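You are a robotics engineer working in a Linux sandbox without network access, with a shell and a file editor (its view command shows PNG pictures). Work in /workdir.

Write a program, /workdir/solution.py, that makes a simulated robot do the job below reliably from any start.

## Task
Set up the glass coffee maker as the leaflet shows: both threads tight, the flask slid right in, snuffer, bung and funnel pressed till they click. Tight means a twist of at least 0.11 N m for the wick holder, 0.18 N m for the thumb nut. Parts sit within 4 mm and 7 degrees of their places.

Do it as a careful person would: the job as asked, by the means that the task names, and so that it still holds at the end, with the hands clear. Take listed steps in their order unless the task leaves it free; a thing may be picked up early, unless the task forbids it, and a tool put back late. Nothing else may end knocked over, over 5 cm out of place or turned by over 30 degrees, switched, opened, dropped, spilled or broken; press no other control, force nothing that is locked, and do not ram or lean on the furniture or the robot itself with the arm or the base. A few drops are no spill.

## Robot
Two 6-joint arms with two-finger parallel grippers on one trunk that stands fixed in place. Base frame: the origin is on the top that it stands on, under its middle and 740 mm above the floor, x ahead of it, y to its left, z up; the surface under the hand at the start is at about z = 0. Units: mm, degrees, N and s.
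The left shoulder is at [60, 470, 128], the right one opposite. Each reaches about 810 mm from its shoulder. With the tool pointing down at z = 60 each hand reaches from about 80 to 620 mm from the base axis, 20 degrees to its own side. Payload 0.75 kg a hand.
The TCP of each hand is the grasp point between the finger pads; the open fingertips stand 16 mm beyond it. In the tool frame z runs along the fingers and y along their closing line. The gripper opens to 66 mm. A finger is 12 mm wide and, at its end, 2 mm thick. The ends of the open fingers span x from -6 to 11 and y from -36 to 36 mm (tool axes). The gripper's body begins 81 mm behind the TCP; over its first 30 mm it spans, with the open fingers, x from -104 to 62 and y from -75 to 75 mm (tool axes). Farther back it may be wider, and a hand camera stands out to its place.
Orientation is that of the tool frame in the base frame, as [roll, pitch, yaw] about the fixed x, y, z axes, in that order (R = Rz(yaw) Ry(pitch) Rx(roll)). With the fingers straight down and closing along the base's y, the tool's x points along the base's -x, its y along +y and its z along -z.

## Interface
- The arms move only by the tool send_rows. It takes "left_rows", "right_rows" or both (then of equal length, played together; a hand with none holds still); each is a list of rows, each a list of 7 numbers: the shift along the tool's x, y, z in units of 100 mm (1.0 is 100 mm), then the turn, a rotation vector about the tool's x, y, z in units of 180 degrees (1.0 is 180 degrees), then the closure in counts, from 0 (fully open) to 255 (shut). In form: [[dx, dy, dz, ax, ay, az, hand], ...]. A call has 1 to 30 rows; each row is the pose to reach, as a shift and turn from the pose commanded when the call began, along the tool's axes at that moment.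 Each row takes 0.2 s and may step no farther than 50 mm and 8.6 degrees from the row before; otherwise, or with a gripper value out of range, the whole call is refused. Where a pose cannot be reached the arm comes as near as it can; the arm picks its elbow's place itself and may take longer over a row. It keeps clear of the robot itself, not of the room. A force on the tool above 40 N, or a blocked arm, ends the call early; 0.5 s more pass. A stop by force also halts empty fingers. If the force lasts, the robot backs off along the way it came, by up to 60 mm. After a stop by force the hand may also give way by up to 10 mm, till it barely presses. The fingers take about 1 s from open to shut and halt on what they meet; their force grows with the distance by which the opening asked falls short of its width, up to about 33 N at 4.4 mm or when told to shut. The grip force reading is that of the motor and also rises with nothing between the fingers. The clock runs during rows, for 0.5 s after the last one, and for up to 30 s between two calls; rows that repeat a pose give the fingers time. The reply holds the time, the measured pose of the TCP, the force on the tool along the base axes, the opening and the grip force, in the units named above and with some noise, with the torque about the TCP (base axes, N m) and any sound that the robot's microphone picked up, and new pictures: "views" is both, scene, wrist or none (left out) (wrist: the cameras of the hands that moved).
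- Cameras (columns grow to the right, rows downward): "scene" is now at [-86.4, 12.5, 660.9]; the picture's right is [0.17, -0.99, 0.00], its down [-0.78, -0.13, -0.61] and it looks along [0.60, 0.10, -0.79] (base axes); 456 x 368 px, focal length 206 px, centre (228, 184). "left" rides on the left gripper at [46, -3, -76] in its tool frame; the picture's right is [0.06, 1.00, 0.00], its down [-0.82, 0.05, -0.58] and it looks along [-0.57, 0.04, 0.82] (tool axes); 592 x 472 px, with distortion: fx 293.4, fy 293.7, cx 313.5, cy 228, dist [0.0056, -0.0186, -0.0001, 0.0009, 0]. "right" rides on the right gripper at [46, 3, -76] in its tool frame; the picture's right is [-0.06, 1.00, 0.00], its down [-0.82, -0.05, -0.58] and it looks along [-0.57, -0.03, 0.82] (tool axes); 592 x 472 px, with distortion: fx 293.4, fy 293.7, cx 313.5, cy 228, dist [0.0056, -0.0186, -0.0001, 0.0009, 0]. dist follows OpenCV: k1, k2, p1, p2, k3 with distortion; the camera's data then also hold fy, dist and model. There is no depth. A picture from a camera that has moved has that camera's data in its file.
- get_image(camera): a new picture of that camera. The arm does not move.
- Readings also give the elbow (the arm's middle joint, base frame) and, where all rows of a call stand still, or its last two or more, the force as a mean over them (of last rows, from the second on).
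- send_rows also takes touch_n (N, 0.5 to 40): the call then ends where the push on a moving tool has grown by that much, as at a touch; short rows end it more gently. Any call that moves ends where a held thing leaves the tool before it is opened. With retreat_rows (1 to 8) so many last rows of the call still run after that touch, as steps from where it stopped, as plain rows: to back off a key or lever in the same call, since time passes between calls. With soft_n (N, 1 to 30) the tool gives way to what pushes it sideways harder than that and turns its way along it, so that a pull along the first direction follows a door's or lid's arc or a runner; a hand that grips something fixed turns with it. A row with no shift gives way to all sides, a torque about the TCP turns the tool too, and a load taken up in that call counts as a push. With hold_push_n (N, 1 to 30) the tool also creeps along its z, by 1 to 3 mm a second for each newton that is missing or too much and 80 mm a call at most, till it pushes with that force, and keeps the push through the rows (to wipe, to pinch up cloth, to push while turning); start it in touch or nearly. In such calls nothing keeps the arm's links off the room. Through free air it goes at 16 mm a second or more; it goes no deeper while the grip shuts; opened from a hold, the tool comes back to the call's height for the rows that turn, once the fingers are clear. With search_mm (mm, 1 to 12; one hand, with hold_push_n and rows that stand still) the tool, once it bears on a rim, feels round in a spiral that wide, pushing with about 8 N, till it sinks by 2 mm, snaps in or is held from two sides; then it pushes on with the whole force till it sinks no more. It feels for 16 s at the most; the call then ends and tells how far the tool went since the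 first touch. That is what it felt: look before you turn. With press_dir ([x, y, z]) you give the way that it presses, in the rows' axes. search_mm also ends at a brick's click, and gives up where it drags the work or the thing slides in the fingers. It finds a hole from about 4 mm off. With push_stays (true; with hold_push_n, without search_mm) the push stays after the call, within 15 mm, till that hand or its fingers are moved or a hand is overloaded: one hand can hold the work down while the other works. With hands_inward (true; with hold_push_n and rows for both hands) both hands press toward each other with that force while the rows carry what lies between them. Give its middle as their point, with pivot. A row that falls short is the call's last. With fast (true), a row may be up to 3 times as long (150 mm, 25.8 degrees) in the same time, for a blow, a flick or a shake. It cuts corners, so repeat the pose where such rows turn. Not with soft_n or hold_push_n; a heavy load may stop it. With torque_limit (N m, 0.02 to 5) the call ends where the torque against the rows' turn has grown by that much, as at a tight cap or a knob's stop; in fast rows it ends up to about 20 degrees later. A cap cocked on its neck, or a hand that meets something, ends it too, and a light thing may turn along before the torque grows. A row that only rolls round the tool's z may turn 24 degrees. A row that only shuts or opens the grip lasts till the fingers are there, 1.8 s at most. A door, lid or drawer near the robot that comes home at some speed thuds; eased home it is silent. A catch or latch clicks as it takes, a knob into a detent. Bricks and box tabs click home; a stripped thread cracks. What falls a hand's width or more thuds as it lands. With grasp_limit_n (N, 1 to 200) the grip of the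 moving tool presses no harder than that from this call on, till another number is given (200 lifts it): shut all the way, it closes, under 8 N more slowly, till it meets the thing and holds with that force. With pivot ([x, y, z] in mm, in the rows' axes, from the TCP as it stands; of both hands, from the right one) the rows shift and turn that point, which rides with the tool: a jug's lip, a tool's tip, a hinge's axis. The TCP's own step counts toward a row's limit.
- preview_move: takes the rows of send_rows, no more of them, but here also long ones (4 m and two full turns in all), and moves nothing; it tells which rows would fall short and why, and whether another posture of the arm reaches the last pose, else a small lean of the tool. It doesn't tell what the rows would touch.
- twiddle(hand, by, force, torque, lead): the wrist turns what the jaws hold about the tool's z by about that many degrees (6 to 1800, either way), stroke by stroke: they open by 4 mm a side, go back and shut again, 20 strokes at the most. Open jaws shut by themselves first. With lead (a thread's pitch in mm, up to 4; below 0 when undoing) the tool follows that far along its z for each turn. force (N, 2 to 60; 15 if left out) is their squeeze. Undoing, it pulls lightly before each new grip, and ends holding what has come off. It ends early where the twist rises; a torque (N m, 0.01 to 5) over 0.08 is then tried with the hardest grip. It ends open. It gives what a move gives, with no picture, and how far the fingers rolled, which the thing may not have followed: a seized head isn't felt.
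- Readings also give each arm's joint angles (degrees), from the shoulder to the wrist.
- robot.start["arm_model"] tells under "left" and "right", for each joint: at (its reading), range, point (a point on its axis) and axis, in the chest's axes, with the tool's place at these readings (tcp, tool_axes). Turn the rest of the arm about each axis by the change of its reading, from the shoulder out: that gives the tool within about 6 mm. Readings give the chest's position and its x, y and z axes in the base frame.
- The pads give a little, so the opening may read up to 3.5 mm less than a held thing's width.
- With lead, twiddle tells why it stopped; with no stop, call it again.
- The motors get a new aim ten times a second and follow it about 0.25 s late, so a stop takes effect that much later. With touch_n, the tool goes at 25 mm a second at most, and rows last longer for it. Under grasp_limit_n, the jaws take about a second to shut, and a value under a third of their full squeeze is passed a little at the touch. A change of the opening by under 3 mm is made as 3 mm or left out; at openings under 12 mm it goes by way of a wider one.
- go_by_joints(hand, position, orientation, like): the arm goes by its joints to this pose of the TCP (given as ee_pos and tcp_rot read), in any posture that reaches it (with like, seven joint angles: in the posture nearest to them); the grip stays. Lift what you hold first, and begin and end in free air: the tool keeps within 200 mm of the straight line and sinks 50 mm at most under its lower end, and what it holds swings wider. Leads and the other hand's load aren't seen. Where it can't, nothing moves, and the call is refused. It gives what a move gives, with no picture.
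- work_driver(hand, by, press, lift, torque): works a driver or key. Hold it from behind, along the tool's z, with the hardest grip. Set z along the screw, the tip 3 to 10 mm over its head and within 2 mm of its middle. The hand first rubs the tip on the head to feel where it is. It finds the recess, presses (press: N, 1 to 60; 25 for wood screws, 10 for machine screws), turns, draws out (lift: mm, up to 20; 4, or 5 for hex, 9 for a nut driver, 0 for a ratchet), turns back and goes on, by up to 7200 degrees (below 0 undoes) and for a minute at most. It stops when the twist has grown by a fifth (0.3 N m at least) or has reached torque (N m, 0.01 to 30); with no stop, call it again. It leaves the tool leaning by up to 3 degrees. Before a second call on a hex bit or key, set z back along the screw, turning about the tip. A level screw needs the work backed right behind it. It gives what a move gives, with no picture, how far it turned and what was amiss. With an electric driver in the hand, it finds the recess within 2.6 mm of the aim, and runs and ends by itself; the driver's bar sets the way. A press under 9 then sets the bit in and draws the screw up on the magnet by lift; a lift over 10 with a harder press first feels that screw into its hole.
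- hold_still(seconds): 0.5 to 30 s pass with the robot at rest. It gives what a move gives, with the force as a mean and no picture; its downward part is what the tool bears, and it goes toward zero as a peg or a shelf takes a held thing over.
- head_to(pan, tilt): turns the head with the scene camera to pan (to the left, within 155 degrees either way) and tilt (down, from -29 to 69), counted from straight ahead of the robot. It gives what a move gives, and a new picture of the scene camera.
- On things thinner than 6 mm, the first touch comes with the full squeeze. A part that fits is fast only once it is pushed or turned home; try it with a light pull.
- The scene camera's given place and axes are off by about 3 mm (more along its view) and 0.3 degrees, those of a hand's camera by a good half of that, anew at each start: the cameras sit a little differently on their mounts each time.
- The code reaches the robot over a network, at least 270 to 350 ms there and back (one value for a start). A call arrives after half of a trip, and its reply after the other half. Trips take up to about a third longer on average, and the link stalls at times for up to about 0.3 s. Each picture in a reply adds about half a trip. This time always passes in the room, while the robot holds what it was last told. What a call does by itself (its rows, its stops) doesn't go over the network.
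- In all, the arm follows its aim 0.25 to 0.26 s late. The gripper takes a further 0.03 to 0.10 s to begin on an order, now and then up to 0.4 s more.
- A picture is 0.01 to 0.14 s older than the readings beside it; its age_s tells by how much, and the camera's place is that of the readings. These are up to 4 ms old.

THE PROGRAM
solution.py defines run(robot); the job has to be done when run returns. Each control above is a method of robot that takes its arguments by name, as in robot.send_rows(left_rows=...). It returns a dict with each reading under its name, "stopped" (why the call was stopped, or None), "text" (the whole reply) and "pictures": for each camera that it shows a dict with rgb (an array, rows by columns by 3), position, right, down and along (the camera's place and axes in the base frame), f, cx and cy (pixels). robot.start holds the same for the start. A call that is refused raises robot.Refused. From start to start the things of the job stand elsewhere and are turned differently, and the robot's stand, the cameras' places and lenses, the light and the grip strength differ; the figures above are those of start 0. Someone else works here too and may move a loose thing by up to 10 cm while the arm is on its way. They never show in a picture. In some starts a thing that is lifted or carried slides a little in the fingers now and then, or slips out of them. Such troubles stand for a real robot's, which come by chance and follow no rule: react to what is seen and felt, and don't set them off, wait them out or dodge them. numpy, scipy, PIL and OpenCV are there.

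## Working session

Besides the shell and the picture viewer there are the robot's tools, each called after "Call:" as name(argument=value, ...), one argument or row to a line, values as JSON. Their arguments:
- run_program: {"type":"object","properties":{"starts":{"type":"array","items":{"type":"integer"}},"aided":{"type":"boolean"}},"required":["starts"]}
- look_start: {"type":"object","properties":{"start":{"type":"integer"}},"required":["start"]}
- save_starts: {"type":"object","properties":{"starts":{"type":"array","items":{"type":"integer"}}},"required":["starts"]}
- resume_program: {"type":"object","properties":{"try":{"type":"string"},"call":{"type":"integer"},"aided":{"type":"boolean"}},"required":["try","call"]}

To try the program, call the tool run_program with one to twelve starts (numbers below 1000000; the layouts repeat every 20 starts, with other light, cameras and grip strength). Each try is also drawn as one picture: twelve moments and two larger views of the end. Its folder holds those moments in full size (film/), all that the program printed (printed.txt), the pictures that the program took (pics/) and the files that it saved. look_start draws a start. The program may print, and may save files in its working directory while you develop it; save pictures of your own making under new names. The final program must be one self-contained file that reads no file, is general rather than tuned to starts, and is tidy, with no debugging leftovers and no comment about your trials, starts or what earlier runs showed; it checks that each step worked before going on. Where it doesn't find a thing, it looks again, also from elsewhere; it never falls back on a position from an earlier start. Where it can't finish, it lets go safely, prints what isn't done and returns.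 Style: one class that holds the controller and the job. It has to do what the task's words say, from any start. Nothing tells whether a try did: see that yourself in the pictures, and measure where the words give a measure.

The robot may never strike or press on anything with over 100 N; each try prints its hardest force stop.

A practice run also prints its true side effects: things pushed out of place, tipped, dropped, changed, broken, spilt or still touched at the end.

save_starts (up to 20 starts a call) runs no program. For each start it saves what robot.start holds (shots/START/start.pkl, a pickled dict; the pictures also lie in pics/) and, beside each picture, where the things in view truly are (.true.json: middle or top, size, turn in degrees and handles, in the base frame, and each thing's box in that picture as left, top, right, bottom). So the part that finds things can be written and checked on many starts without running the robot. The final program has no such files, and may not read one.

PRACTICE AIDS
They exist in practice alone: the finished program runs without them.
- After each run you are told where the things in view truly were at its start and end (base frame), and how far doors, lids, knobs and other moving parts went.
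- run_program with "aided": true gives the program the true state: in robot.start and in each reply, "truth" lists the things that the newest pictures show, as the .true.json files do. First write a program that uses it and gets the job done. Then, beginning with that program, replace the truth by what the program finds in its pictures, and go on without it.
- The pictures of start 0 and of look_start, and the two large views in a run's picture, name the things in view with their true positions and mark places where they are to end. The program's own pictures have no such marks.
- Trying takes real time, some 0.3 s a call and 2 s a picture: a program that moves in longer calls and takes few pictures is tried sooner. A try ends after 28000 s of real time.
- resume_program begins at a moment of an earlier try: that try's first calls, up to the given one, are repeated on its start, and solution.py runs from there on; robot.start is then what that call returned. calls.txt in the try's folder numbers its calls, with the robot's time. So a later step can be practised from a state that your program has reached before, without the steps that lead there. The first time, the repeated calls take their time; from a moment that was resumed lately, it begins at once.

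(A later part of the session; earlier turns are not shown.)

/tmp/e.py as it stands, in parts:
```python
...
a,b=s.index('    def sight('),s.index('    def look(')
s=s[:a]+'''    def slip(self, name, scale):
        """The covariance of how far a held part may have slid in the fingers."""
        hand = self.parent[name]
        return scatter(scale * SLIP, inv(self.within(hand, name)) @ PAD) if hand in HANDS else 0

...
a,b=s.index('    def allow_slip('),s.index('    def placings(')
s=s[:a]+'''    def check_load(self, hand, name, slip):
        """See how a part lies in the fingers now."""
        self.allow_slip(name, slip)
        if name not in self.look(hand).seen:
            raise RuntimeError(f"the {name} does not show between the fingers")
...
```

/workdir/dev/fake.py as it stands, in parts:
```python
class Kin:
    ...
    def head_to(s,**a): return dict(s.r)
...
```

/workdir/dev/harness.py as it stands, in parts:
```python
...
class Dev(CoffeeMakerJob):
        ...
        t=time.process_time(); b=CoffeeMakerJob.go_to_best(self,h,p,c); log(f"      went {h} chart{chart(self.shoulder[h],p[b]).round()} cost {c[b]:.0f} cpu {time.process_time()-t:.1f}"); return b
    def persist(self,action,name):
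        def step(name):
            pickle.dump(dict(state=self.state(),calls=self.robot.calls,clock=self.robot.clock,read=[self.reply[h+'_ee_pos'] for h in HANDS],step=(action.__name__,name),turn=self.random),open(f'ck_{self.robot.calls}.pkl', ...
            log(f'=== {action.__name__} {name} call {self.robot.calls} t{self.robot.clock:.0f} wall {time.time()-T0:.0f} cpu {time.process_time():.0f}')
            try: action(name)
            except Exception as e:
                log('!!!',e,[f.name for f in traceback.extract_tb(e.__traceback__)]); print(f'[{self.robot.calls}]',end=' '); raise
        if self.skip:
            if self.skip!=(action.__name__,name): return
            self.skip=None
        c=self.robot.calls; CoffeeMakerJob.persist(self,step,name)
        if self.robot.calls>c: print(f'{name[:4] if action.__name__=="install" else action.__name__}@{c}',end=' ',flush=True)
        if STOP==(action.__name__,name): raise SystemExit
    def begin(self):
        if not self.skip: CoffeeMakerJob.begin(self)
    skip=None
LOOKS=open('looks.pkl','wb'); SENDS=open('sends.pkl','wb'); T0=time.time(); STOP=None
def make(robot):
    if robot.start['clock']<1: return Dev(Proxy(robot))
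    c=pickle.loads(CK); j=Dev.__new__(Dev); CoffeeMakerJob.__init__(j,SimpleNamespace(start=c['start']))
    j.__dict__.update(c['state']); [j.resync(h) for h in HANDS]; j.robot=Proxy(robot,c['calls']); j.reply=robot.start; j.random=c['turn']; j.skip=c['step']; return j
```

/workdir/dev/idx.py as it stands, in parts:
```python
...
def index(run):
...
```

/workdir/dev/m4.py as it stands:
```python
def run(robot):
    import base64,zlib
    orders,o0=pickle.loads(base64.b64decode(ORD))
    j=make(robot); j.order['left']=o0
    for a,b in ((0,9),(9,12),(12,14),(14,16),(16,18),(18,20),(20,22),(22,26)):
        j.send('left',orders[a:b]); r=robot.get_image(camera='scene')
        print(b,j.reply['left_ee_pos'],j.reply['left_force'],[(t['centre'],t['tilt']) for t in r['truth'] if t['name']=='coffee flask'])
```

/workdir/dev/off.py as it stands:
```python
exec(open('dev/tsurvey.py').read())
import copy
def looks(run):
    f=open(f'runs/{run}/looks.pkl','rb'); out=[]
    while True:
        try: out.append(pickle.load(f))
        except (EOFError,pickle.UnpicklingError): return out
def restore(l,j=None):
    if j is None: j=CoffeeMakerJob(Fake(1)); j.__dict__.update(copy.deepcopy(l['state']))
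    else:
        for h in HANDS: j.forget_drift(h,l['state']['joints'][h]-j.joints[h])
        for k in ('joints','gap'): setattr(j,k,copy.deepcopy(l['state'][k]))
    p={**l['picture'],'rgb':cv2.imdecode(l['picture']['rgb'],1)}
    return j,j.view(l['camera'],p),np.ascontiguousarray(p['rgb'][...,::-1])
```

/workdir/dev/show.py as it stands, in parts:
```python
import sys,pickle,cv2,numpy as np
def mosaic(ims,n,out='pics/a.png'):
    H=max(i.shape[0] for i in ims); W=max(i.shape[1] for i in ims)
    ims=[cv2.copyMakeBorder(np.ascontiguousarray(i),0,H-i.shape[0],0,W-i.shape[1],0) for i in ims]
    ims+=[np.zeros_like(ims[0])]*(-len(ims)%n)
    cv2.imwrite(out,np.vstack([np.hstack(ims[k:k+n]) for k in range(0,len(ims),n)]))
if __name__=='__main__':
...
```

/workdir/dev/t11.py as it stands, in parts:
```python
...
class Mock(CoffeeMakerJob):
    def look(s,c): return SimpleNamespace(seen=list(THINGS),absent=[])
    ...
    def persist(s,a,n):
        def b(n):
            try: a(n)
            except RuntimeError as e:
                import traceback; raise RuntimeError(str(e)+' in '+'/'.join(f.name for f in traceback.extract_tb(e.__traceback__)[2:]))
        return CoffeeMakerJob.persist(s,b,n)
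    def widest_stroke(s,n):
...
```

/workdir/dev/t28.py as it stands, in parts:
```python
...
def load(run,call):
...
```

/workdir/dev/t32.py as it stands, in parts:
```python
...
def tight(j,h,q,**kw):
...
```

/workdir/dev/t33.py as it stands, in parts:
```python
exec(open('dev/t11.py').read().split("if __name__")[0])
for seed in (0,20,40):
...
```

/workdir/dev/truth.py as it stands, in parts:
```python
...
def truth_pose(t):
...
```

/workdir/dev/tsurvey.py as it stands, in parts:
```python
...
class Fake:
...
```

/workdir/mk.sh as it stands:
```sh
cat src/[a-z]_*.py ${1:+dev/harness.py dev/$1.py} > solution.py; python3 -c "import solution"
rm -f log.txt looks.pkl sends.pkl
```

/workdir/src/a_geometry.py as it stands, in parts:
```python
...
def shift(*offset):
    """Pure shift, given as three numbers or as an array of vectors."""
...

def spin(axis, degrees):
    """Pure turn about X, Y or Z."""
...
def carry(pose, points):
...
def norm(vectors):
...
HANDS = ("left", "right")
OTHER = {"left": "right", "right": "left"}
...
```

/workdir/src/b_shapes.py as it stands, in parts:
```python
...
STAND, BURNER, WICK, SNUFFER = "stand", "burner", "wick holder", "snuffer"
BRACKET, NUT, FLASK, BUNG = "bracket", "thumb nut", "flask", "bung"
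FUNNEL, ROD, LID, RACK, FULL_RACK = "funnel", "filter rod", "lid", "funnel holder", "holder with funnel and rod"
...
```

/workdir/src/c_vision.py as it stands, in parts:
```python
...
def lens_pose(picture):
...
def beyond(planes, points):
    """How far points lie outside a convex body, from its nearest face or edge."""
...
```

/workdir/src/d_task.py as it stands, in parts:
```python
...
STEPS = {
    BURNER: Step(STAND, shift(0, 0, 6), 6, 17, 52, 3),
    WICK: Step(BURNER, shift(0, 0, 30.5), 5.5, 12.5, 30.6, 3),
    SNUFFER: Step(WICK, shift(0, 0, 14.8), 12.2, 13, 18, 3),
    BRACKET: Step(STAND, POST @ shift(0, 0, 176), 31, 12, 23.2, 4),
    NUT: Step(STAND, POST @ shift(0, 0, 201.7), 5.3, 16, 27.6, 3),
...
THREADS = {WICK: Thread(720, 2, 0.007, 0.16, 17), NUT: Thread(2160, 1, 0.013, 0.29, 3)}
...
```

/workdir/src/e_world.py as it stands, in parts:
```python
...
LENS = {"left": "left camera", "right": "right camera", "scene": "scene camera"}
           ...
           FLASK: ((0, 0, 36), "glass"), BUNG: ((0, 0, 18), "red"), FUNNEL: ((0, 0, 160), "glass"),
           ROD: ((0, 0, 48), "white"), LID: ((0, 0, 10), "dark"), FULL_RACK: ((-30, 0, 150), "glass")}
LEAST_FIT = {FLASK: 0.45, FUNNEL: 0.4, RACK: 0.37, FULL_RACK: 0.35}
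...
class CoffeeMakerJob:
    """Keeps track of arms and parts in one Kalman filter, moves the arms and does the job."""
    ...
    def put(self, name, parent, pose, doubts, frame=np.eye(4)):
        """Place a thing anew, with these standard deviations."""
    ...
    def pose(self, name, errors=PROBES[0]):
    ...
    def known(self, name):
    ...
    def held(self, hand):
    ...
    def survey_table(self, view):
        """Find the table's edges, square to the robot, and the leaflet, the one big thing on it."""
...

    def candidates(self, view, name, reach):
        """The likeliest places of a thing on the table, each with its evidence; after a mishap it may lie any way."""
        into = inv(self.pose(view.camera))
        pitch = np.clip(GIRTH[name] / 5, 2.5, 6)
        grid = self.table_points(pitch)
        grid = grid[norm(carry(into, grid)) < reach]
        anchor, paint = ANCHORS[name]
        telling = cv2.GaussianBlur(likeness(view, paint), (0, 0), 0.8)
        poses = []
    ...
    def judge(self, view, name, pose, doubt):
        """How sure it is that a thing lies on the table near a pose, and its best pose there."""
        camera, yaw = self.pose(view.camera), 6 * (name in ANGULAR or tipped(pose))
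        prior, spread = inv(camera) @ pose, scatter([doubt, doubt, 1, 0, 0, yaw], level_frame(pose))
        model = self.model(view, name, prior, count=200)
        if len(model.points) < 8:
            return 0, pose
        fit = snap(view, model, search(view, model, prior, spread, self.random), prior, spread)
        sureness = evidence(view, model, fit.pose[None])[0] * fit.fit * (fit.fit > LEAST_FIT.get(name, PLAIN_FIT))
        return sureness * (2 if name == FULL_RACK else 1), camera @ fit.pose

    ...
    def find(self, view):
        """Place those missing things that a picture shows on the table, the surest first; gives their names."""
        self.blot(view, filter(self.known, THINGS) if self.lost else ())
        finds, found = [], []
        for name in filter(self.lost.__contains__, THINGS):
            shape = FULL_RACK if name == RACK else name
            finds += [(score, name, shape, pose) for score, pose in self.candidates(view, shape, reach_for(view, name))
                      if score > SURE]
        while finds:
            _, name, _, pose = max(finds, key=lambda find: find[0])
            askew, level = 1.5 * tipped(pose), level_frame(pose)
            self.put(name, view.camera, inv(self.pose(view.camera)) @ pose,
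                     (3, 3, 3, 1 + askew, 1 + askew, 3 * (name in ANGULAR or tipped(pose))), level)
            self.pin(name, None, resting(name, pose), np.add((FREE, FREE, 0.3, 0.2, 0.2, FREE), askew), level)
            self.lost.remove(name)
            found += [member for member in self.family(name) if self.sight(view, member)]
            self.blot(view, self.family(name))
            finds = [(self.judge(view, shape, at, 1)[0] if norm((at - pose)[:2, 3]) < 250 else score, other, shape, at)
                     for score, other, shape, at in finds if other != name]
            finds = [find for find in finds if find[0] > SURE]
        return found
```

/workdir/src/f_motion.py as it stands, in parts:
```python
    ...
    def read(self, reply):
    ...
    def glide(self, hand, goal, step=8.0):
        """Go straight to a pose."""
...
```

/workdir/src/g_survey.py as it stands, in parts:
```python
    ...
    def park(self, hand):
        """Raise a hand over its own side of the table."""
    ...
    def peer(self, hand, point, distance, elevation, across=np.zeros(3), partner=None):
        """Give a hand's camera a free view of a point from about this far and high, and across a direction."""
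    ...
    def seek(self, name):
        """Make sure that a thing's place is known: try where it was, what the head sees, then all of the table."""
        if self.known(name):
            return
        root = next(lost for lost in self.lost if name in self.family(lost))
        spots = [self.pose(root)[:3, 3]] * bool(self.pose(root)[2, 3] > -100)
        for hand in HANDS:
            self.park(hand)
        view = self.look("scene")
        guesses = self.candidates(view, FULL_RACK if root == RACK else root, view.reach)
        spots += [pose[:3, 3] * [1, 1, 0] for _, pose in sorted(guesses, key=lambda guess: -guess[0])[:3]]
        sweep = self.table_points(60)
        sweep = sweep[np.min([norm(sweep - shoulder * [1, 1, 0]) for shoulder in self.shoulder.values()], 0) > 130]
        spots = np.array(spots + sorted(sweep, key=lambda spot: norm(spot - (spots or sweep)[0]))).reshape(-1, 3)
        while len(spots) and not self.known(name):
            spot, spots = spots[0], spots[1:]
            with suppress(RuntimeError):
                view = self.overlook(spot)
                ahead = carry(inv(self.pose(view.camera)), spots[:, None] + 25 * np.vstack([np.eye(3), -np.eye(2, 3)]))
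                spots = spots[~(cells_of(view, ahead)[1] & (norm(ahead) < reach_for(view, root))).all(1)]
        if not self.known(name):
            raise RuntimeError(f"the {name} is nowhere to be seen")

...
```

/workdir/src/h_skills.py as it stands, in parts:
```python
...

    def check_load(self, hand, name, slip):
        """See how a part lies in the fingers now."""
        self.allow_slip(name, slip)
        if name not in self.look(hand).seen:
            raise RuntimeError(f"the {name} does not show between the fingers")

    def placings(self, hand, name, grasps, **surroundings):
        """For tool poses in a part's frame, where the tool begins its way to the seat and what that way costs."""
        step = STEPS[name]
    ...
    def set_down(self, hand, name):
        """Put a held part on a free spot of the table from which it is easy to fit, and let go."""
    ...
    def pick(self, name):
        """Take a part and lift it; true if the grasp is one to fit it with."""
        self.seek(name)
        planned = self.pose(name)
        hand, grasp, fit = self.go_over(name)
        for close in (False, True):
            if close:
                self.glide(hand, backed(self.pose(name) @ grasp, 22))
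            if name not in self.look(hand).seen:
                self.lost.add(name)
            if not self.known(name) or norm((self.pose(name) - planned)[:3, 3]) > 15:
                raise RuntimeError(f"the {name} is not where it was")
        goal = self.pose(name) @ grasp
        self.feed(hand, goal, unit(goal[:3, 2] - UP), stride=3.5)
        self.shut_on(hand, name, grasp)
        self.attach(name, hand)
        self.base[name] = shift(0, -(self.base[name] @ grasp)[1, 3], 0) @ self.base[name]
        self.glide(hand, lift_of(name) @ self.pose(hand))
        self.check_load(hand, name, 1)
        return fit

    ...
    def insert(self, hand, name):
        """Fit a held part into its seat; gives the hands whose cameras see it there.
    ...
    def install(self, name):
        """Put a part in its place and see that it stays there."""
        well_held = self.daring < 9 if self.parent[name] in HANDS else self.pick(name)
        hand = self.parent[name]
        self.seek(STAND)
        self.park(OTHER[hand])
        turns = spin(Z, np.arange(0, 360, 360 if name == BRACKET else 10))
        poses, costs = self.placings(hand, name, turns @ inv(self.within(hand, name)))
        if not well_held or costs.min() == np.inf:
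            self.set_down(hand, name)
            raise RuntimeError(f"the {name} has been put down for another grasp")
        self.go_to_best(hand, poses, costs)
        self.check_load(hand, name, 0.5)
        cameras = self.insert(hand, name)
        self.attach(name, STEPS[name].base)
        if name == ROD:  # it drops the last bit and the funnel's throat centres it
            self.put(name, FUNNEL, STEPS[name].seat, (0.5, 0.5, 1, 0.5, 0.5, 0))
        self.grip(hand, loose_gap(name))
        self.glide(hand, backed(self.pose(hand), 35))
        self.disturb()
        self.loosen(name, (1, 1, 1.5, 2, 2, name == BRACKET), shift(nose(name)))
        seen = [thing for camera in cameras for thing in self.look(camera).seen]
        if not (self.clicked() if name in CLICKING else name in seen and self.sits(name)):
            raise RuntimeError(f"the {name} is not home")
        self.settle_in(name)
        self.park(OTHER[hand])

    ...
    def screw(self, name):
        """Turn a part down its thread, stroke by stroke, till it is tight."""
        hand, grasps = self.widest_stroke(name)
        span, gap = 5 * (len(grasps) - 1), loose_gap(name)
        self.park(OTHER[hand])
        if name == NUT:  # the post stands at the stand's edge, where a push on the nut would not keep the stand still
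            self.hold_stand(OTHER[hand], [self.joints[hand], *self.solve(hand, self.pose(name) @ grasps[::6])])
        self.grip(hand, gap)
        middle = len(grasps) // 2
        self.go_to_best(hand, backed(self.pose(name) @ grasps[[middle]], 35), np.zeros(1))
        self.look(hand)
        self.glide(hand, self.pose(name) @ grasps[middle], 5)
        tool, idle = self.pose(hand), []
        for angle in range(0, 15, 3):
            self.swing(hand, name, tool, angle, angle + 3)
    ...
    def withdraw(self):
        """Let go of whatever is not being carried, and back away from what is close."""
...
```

```bash
cd /workdir && cp -r src old/src_pre_finish && python3 - <<'P'
import sys; sys.path.insert(0,'dev'); from ed import sub
sub('e_world','''LID: ((0, 0, 10), "dark"), FULL_RACK: ((-30, 0, 150), "glass")}''','''LID: ((0, 0, 10), "dark"), RACK: ((50, 0, 64), "white"),
           FULL_RACK: ((-30, 0, 150), "glass")}''')
sub('e_world','''sureness * (2 if name == FULL_RACK else 1)''','''sureness * (2 if name in (RACK, FULL_RACK) else 1)''')
sub('e_world','''            shape = FULL_RACK if name == RACK else name
''','''            shape = self.shape_of(name)
''')
sub('e_world','''    def candidates(self''','''    def shape_of(self, name):
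        """The shape by which a missing thing is sought."""
        return FULL_RACK if name == RACK == self.parent[FUNNEL] else name

    def candidates(self''')
sub('g_survey','FULL_RACK if root == RACK else root','self.shape_of(root)')
sub('g_survey','''    def begin(self):
        """Survey the table, and let both hands' cameras find how their arms truly stand."""
        self.read(self.robot.head_to(pan=0, tilt=66))
        self.put(LENS["scene"], None, lens_pose(self.reply["pictures"]["scene"]), (3, 3, 5, 0.3, 0.3, 0.3))
        for hand in HANDS:
            self.park(hand)
        view = self.view("scene")
''','''    def survey(self, camera):
        """Take in the table with the head's camera, the arms out of the way."""
        self.read(self.robot.head_to(pan=0, tilt=66))
        self.put(LENS[camera], None, lens_pose(self.reply["pictures"][camera]), (3, 3, 5, 0.3, 0.3, 0.3))
        for hand in HANDS:
            self.park(hand)
        view = self.view(camera)
''')
sub('g_survey','''        self.seek(STAND)
        for hand in HANDS:
            self.park(OTHER[hand])
            self.peer(hand, self.pose(STAND)[:3, 3], 380, 60)
        for name in (RACK, FLASK):
            self.seek(name)
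''','''
    def calibrate(self, name):
        """Let both hands' cameras look at one thing and all round it, which tells how their arms truly stand."""
        for hand in HANDS:
            self.seek(name)
            self.park(OTHER[hand])
            self.peer(hand, self.pose(name)[:3, 3], 380, 60)
''')
s=open('src/h_skills.py').read()
s=s[:s.index('    def persist(self')]+'''    def retire(self, hand):
        """Leave a hand empty and out of the way."""
        if self.held(hand):
            self.set_down(hand, self.held(hand))
        self.park(hand)

    def persist(self, action, subject):
        """Try a step till it works, each time more freely; false if it never does."""
        for attempt in range(10):
            self.daring = 3 * attempt
            try:
                self.withdraw()
                action(subject)
                return True
            except (RuntimeError, ValueError, self.robot.Refused) as mishap:
                print(f"{action.__name__} ({subject}): {mishap}")
        return False

    def work(self):
        """Go through the leaflet's steps in their order, as far as they succeed."""
        steps = [(self.survey, "scene"), (self.calibrate, STAND), (self.seek, RACK), (self.seek, FLASK)]
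        for name in STEPS:
            steps += [(self.install, name)] + [(self.screw, name)] * (name in THREADS)
            steps += [(self.push_in, FLASK)] * (name in (FLASK, BUNG, FUNNEL, ROD, LID))
        while steps and self.persist(*steps[0]):
            del steps[0]
        steps += [(self.retire, hand) for hand in HANDS if not self.persist(self.retire, hand)]
        undone = dict.fromkeys(f"{action.__name__} ({subject})" for action, subject in steps)
        print("Not done: " + ", ".join(undone) if undone else "The coffee maker is set up.")
'''
open('src/h_skills.py','w').write(s)
open('src/z_run.py','w').write('''

def run(robot):
    CoffeeMakerJob(robot).work()
''')
sub('h_skills','''        """Turn a part down its thread, stroke by stroke, till it is tight."""
''','''        """Turn a part down its thread, stroke by stroke, till it is tight."""
        self.seek(name)
        if self.parent[name] != STEPS[name].base:
            self.turned[name] = self.tightness[name] = 0
            self.install(name)
''')
sub('h_skills','''        self.look(hand)
        self.glide(hand, self.pose(name) @ grasps[middle], 5)
''','''        self.confirm(hand, name)
        self.glide(hand, self.pose(name) @ grasps[middle], 5)
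''')
sub('h_skills','''            if name not in self.look(hand).seen:
                self.lost.add(name)
            if not self.known(name) or norm((self.pose(name) - planned)[:3, 3]) > 15:
                raise RuntimeError(f"the {name} is not where it was")
''','''            self.confirm(hand, name)
''')
sub('h_skills','''        planned = self.pose(name)
''','')
sub('h_skills','''    def check_load(self''','''    def confirm(self, hand, name):
        """See that a part is still where the hand has come for it."""
        expected = self.pose(name)
        if name not in self.look(hand).seen:
            self.lost.add(name)
        if not self.known(name) or norm((self.pose(name) - expected)[:3, 3]) > 15:
            raise RuntimeError(f"the {name} is not where it was")

    def check_load(self''')
sub('dev/harness.py','''            if self.skip!=(action.__name__,name): return
''','''            if self.skip!=(action.__name__,name): return True
''')
sub('dev/harness.py','''        c=self.robot.calls; CoffeeMakerJob.persist(self,step,name)''','''        step.__name__=action.__name__; c=self.robot.calls; ok=CoffeeMakerJob.persist(self,step,name)''')
sub('dev/harness.py','''raise SystemExit
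    def begin(self):
        if not self.skip: CoffeeMakerJob.begin(self)
''','''raise SystemExit
        return ok
''')
sub('dev/harness.py','''if self.robot.calls>c: print''','''if self.robot.calls>c and action.__name__ in ('install','screw','push_in'): print''')
sub('dev/t11.py','''        return CoffeeMakerJob.persist(s,b,n)''','''        b.__name__=a.__name__
        if not CoffeeMakerJob.persist(s,b,n): raise RuntimeError('gave up '+n)''')
P
sh mk.sh m1; python3 dev/t11.py 0 10; cat dev/t1.py | head -30
```

```text
== layout 0
install (burner): the burner has been put down for another grasp in 
  burner   101s   4cpu go_o r t20 c317 | set_ r t20 c57 | DOWN [350.  -0.] lean 0 | go_o l t20 c51 | inst l t20 c26 | peer r t45 c27 d240 el26
install (wick holder): the wick holder has been put down for another grasp in 
  wick ho  371s   6cpu go_o r t40 c323 | set_ r t40 c50 | DOWN [350.  -0.] lean 0 | go_o l t-10 c30 | inst l t-10 c9 | peer r t45 c18 d188 el26 | span35 | scre l t-0 c0
install (snuffer): the snuffer has been put down for another grasp in 
  snuffer  121s   5cpu go_o r t20 c314 | set_ r t20 c53 | DOWN [300.  -0.] lean 0 | go_o l t-10 c37 | inst l t-10 c18 | peer r t45 c27 d187 el26
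install (bung): no clear way for the left arm in pick/go_over/go_to_best/go_to_best
  bung      62s   1cpu go_o r t60 c117 | inst r t60 c24 | peer l t55 c10 d150 el16
total 1479 797 24
== layout 10
  wick ho  346s   5cpu go_o r t50 c57 | inst r t50 c11 | peer l t55 c30 d240 el16 | span30 | scre r t30 c0
total 1316 717 27
exec(open('dev/tsurvey.py').read())
ims=[]
for s in map(int,sys.argv[1:]):
    t0=time.time(); f=Fake(s); j=CoffeeMakerJob(f); v=j.view('scene',f.start['pictures']['scene']); j.survey_table(v)
    im=np.ascontiguousarray(f.start['pictures']['scene']['rgb'][...,::-1])
    P=plan_points(); into=inv(j.pose(v.camera)); c,sh=cells_of(v,carry(into,P))
    plan=im[c]*(0.4+0.6*sh[...,None]); plan=plan.astype(np.uint8)
    plan[np.abs(beyond(j.table,P))<4]=(0,255,0)
    if j.leaflet: plan[np.abs(beyond(j.leaflet,P))<4]=(0,0,255)
    for fn in glob.glob(f'shots/{s}/pics/000_scene.true.json'):
        for t in json.load(open(fn))['things']:
            if t['name']=='leaflet':
                T=shift(t['centre'])@spin(Z,t['yaw']); b=carry(T,np.array([(a*t['size'][0]/2,b*t['size'][1]/2,0) for a,b in((1,1),(1,-1),(-1,-1),(-1,1))]))
                plan[np.abs(beyond(half_planes(b[:,:2]),P))<3]=(255,0,0)
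                print(s,'leaflet out by',beyond(j.leaflet,b).max().round() if j.leaflet else None,t['centre'],t['size'],t['yaw'],'table',np.c_[j.table[0],j.table[1]].round(1).tolist(),round(time.time()-t0,2))
    plan=np.ascontiguousarray(plan.transpose(1,0,2)[::-1,::-1]); cv2.putText(plan,str(s),(5,20),0,.7,(0,255,255),2); ims.append(plan)
mosaic(ims,5)
```

```bash
cd /workdir && cat dev/t28.py | head -40; cat dev/tsurvey.py | head -30
```

```text
exec(open('dev/off.py').read())
def load(run,call):
    c=pickle.load(open(f'runs/{run}/ck_{call}.pkl','rb')); j=CoffeeMakerJob(Fake(1)); j.__dict__.update(c['state']); return j
def tight(j,h,q,**kw):
    r=j.clearance(h,np.atleast_2d(q),**kw); return f"cl {r.min():.1f} ball {np.unravel_index(r.argmin(),r.shape)[1]} jr {joint_room(q).min():.1f}"
import sys,pickle,time,json,glob; sys.path.insert(0,'dev')
src=''.join(open(f'src/{f}.py').read() for f in sorted(f[4:-3] for f in glob.glob('src/[a-y]_*.py')))
exec(src); exec(open('dev/truth.py').read())
from show import mosaic
class Fake:
    def __init__(s,k): s.start=pickle.load(open(f'shots/{k}/start.pkl','rb'))
def draw(j,v,im,k,names=None,col=(0,255,0),off=(0,0)):
    for n in names or [n for n in SHAPES if n in j.parent]:
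        T=j.within(v.camera,n); m=j.model(v,n,T,count=900)
        for u in project(v,carry(T,m.points)): cv2.circle(im,tuple(((u+.5-off)*k).astype(int)),1,col,-1)
```

```bash
cd /workdir && cat > dev/t36.py <<'P'
exec(open('dev/tsurvey.py').read())
out=[]
for s in map(int,sys.argv[1:]):
    f=Fake(s); j=CoffeeMakerJob(f); j.put(LENS['scene'],None,lens_pose(f.start['pictures']['scene']),np.ones(6)); v=j.view('scene',f.start['pictures']['scene']); j.survey_table(v)
    o=None
    for t in json.load(open(f'shots/{s}/pics/000_scene.true.json'))['things']:
        if t['name']=='leaflet':
            T=shift(t['centre'])@spin(Z,t['yaw']); b=carry(T,np.array([(a*t['size'][0]/2,b*t['size'][1]/2,-t['size'][2]/2) for a,b in((1,1),(1,-1),(-1,-1),(-1,1))]))
            o=(int(beyond(j.leaflet,b).max()), int(t['centre'][0]),len(j.leaflet))
    out.append(f"{s}:{o}")
print(' '.join(out))
P
python3 dev/t36.py $(seq 0 59)
```

```text
0:(-2, 174, 18) 1:None 2:None 3:None 4:(-1, 194, 16) 5:None 6:None 7:None 8:None 9:None 10:(-1, 198, 16) 11:None 12:None 13:None 14:None 15:None 16:None 17:(-3, 499, 19) 18:None 19:None 20:(0, 174, 18) 21:None 22:None 23:None 24:(0, 194, 18) 25:None 26:None 27:None 28:None 29:None 30:(1, 198, 15) 31:None 32:None 33:None 34:None 35:None 36:None 37:(0, 499, 14) 38:None 39:None 40:(-3, 174, 15) 41:None 42:None 43:None 44:(13, 194, 18) 45:None 46:None 47:None 48:None 49:None 50:(1, 198, 18) 51:None 52:None 53:None 54:None 55:None 56:None 57:(12, 499, 16) 58:None 59:None
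```

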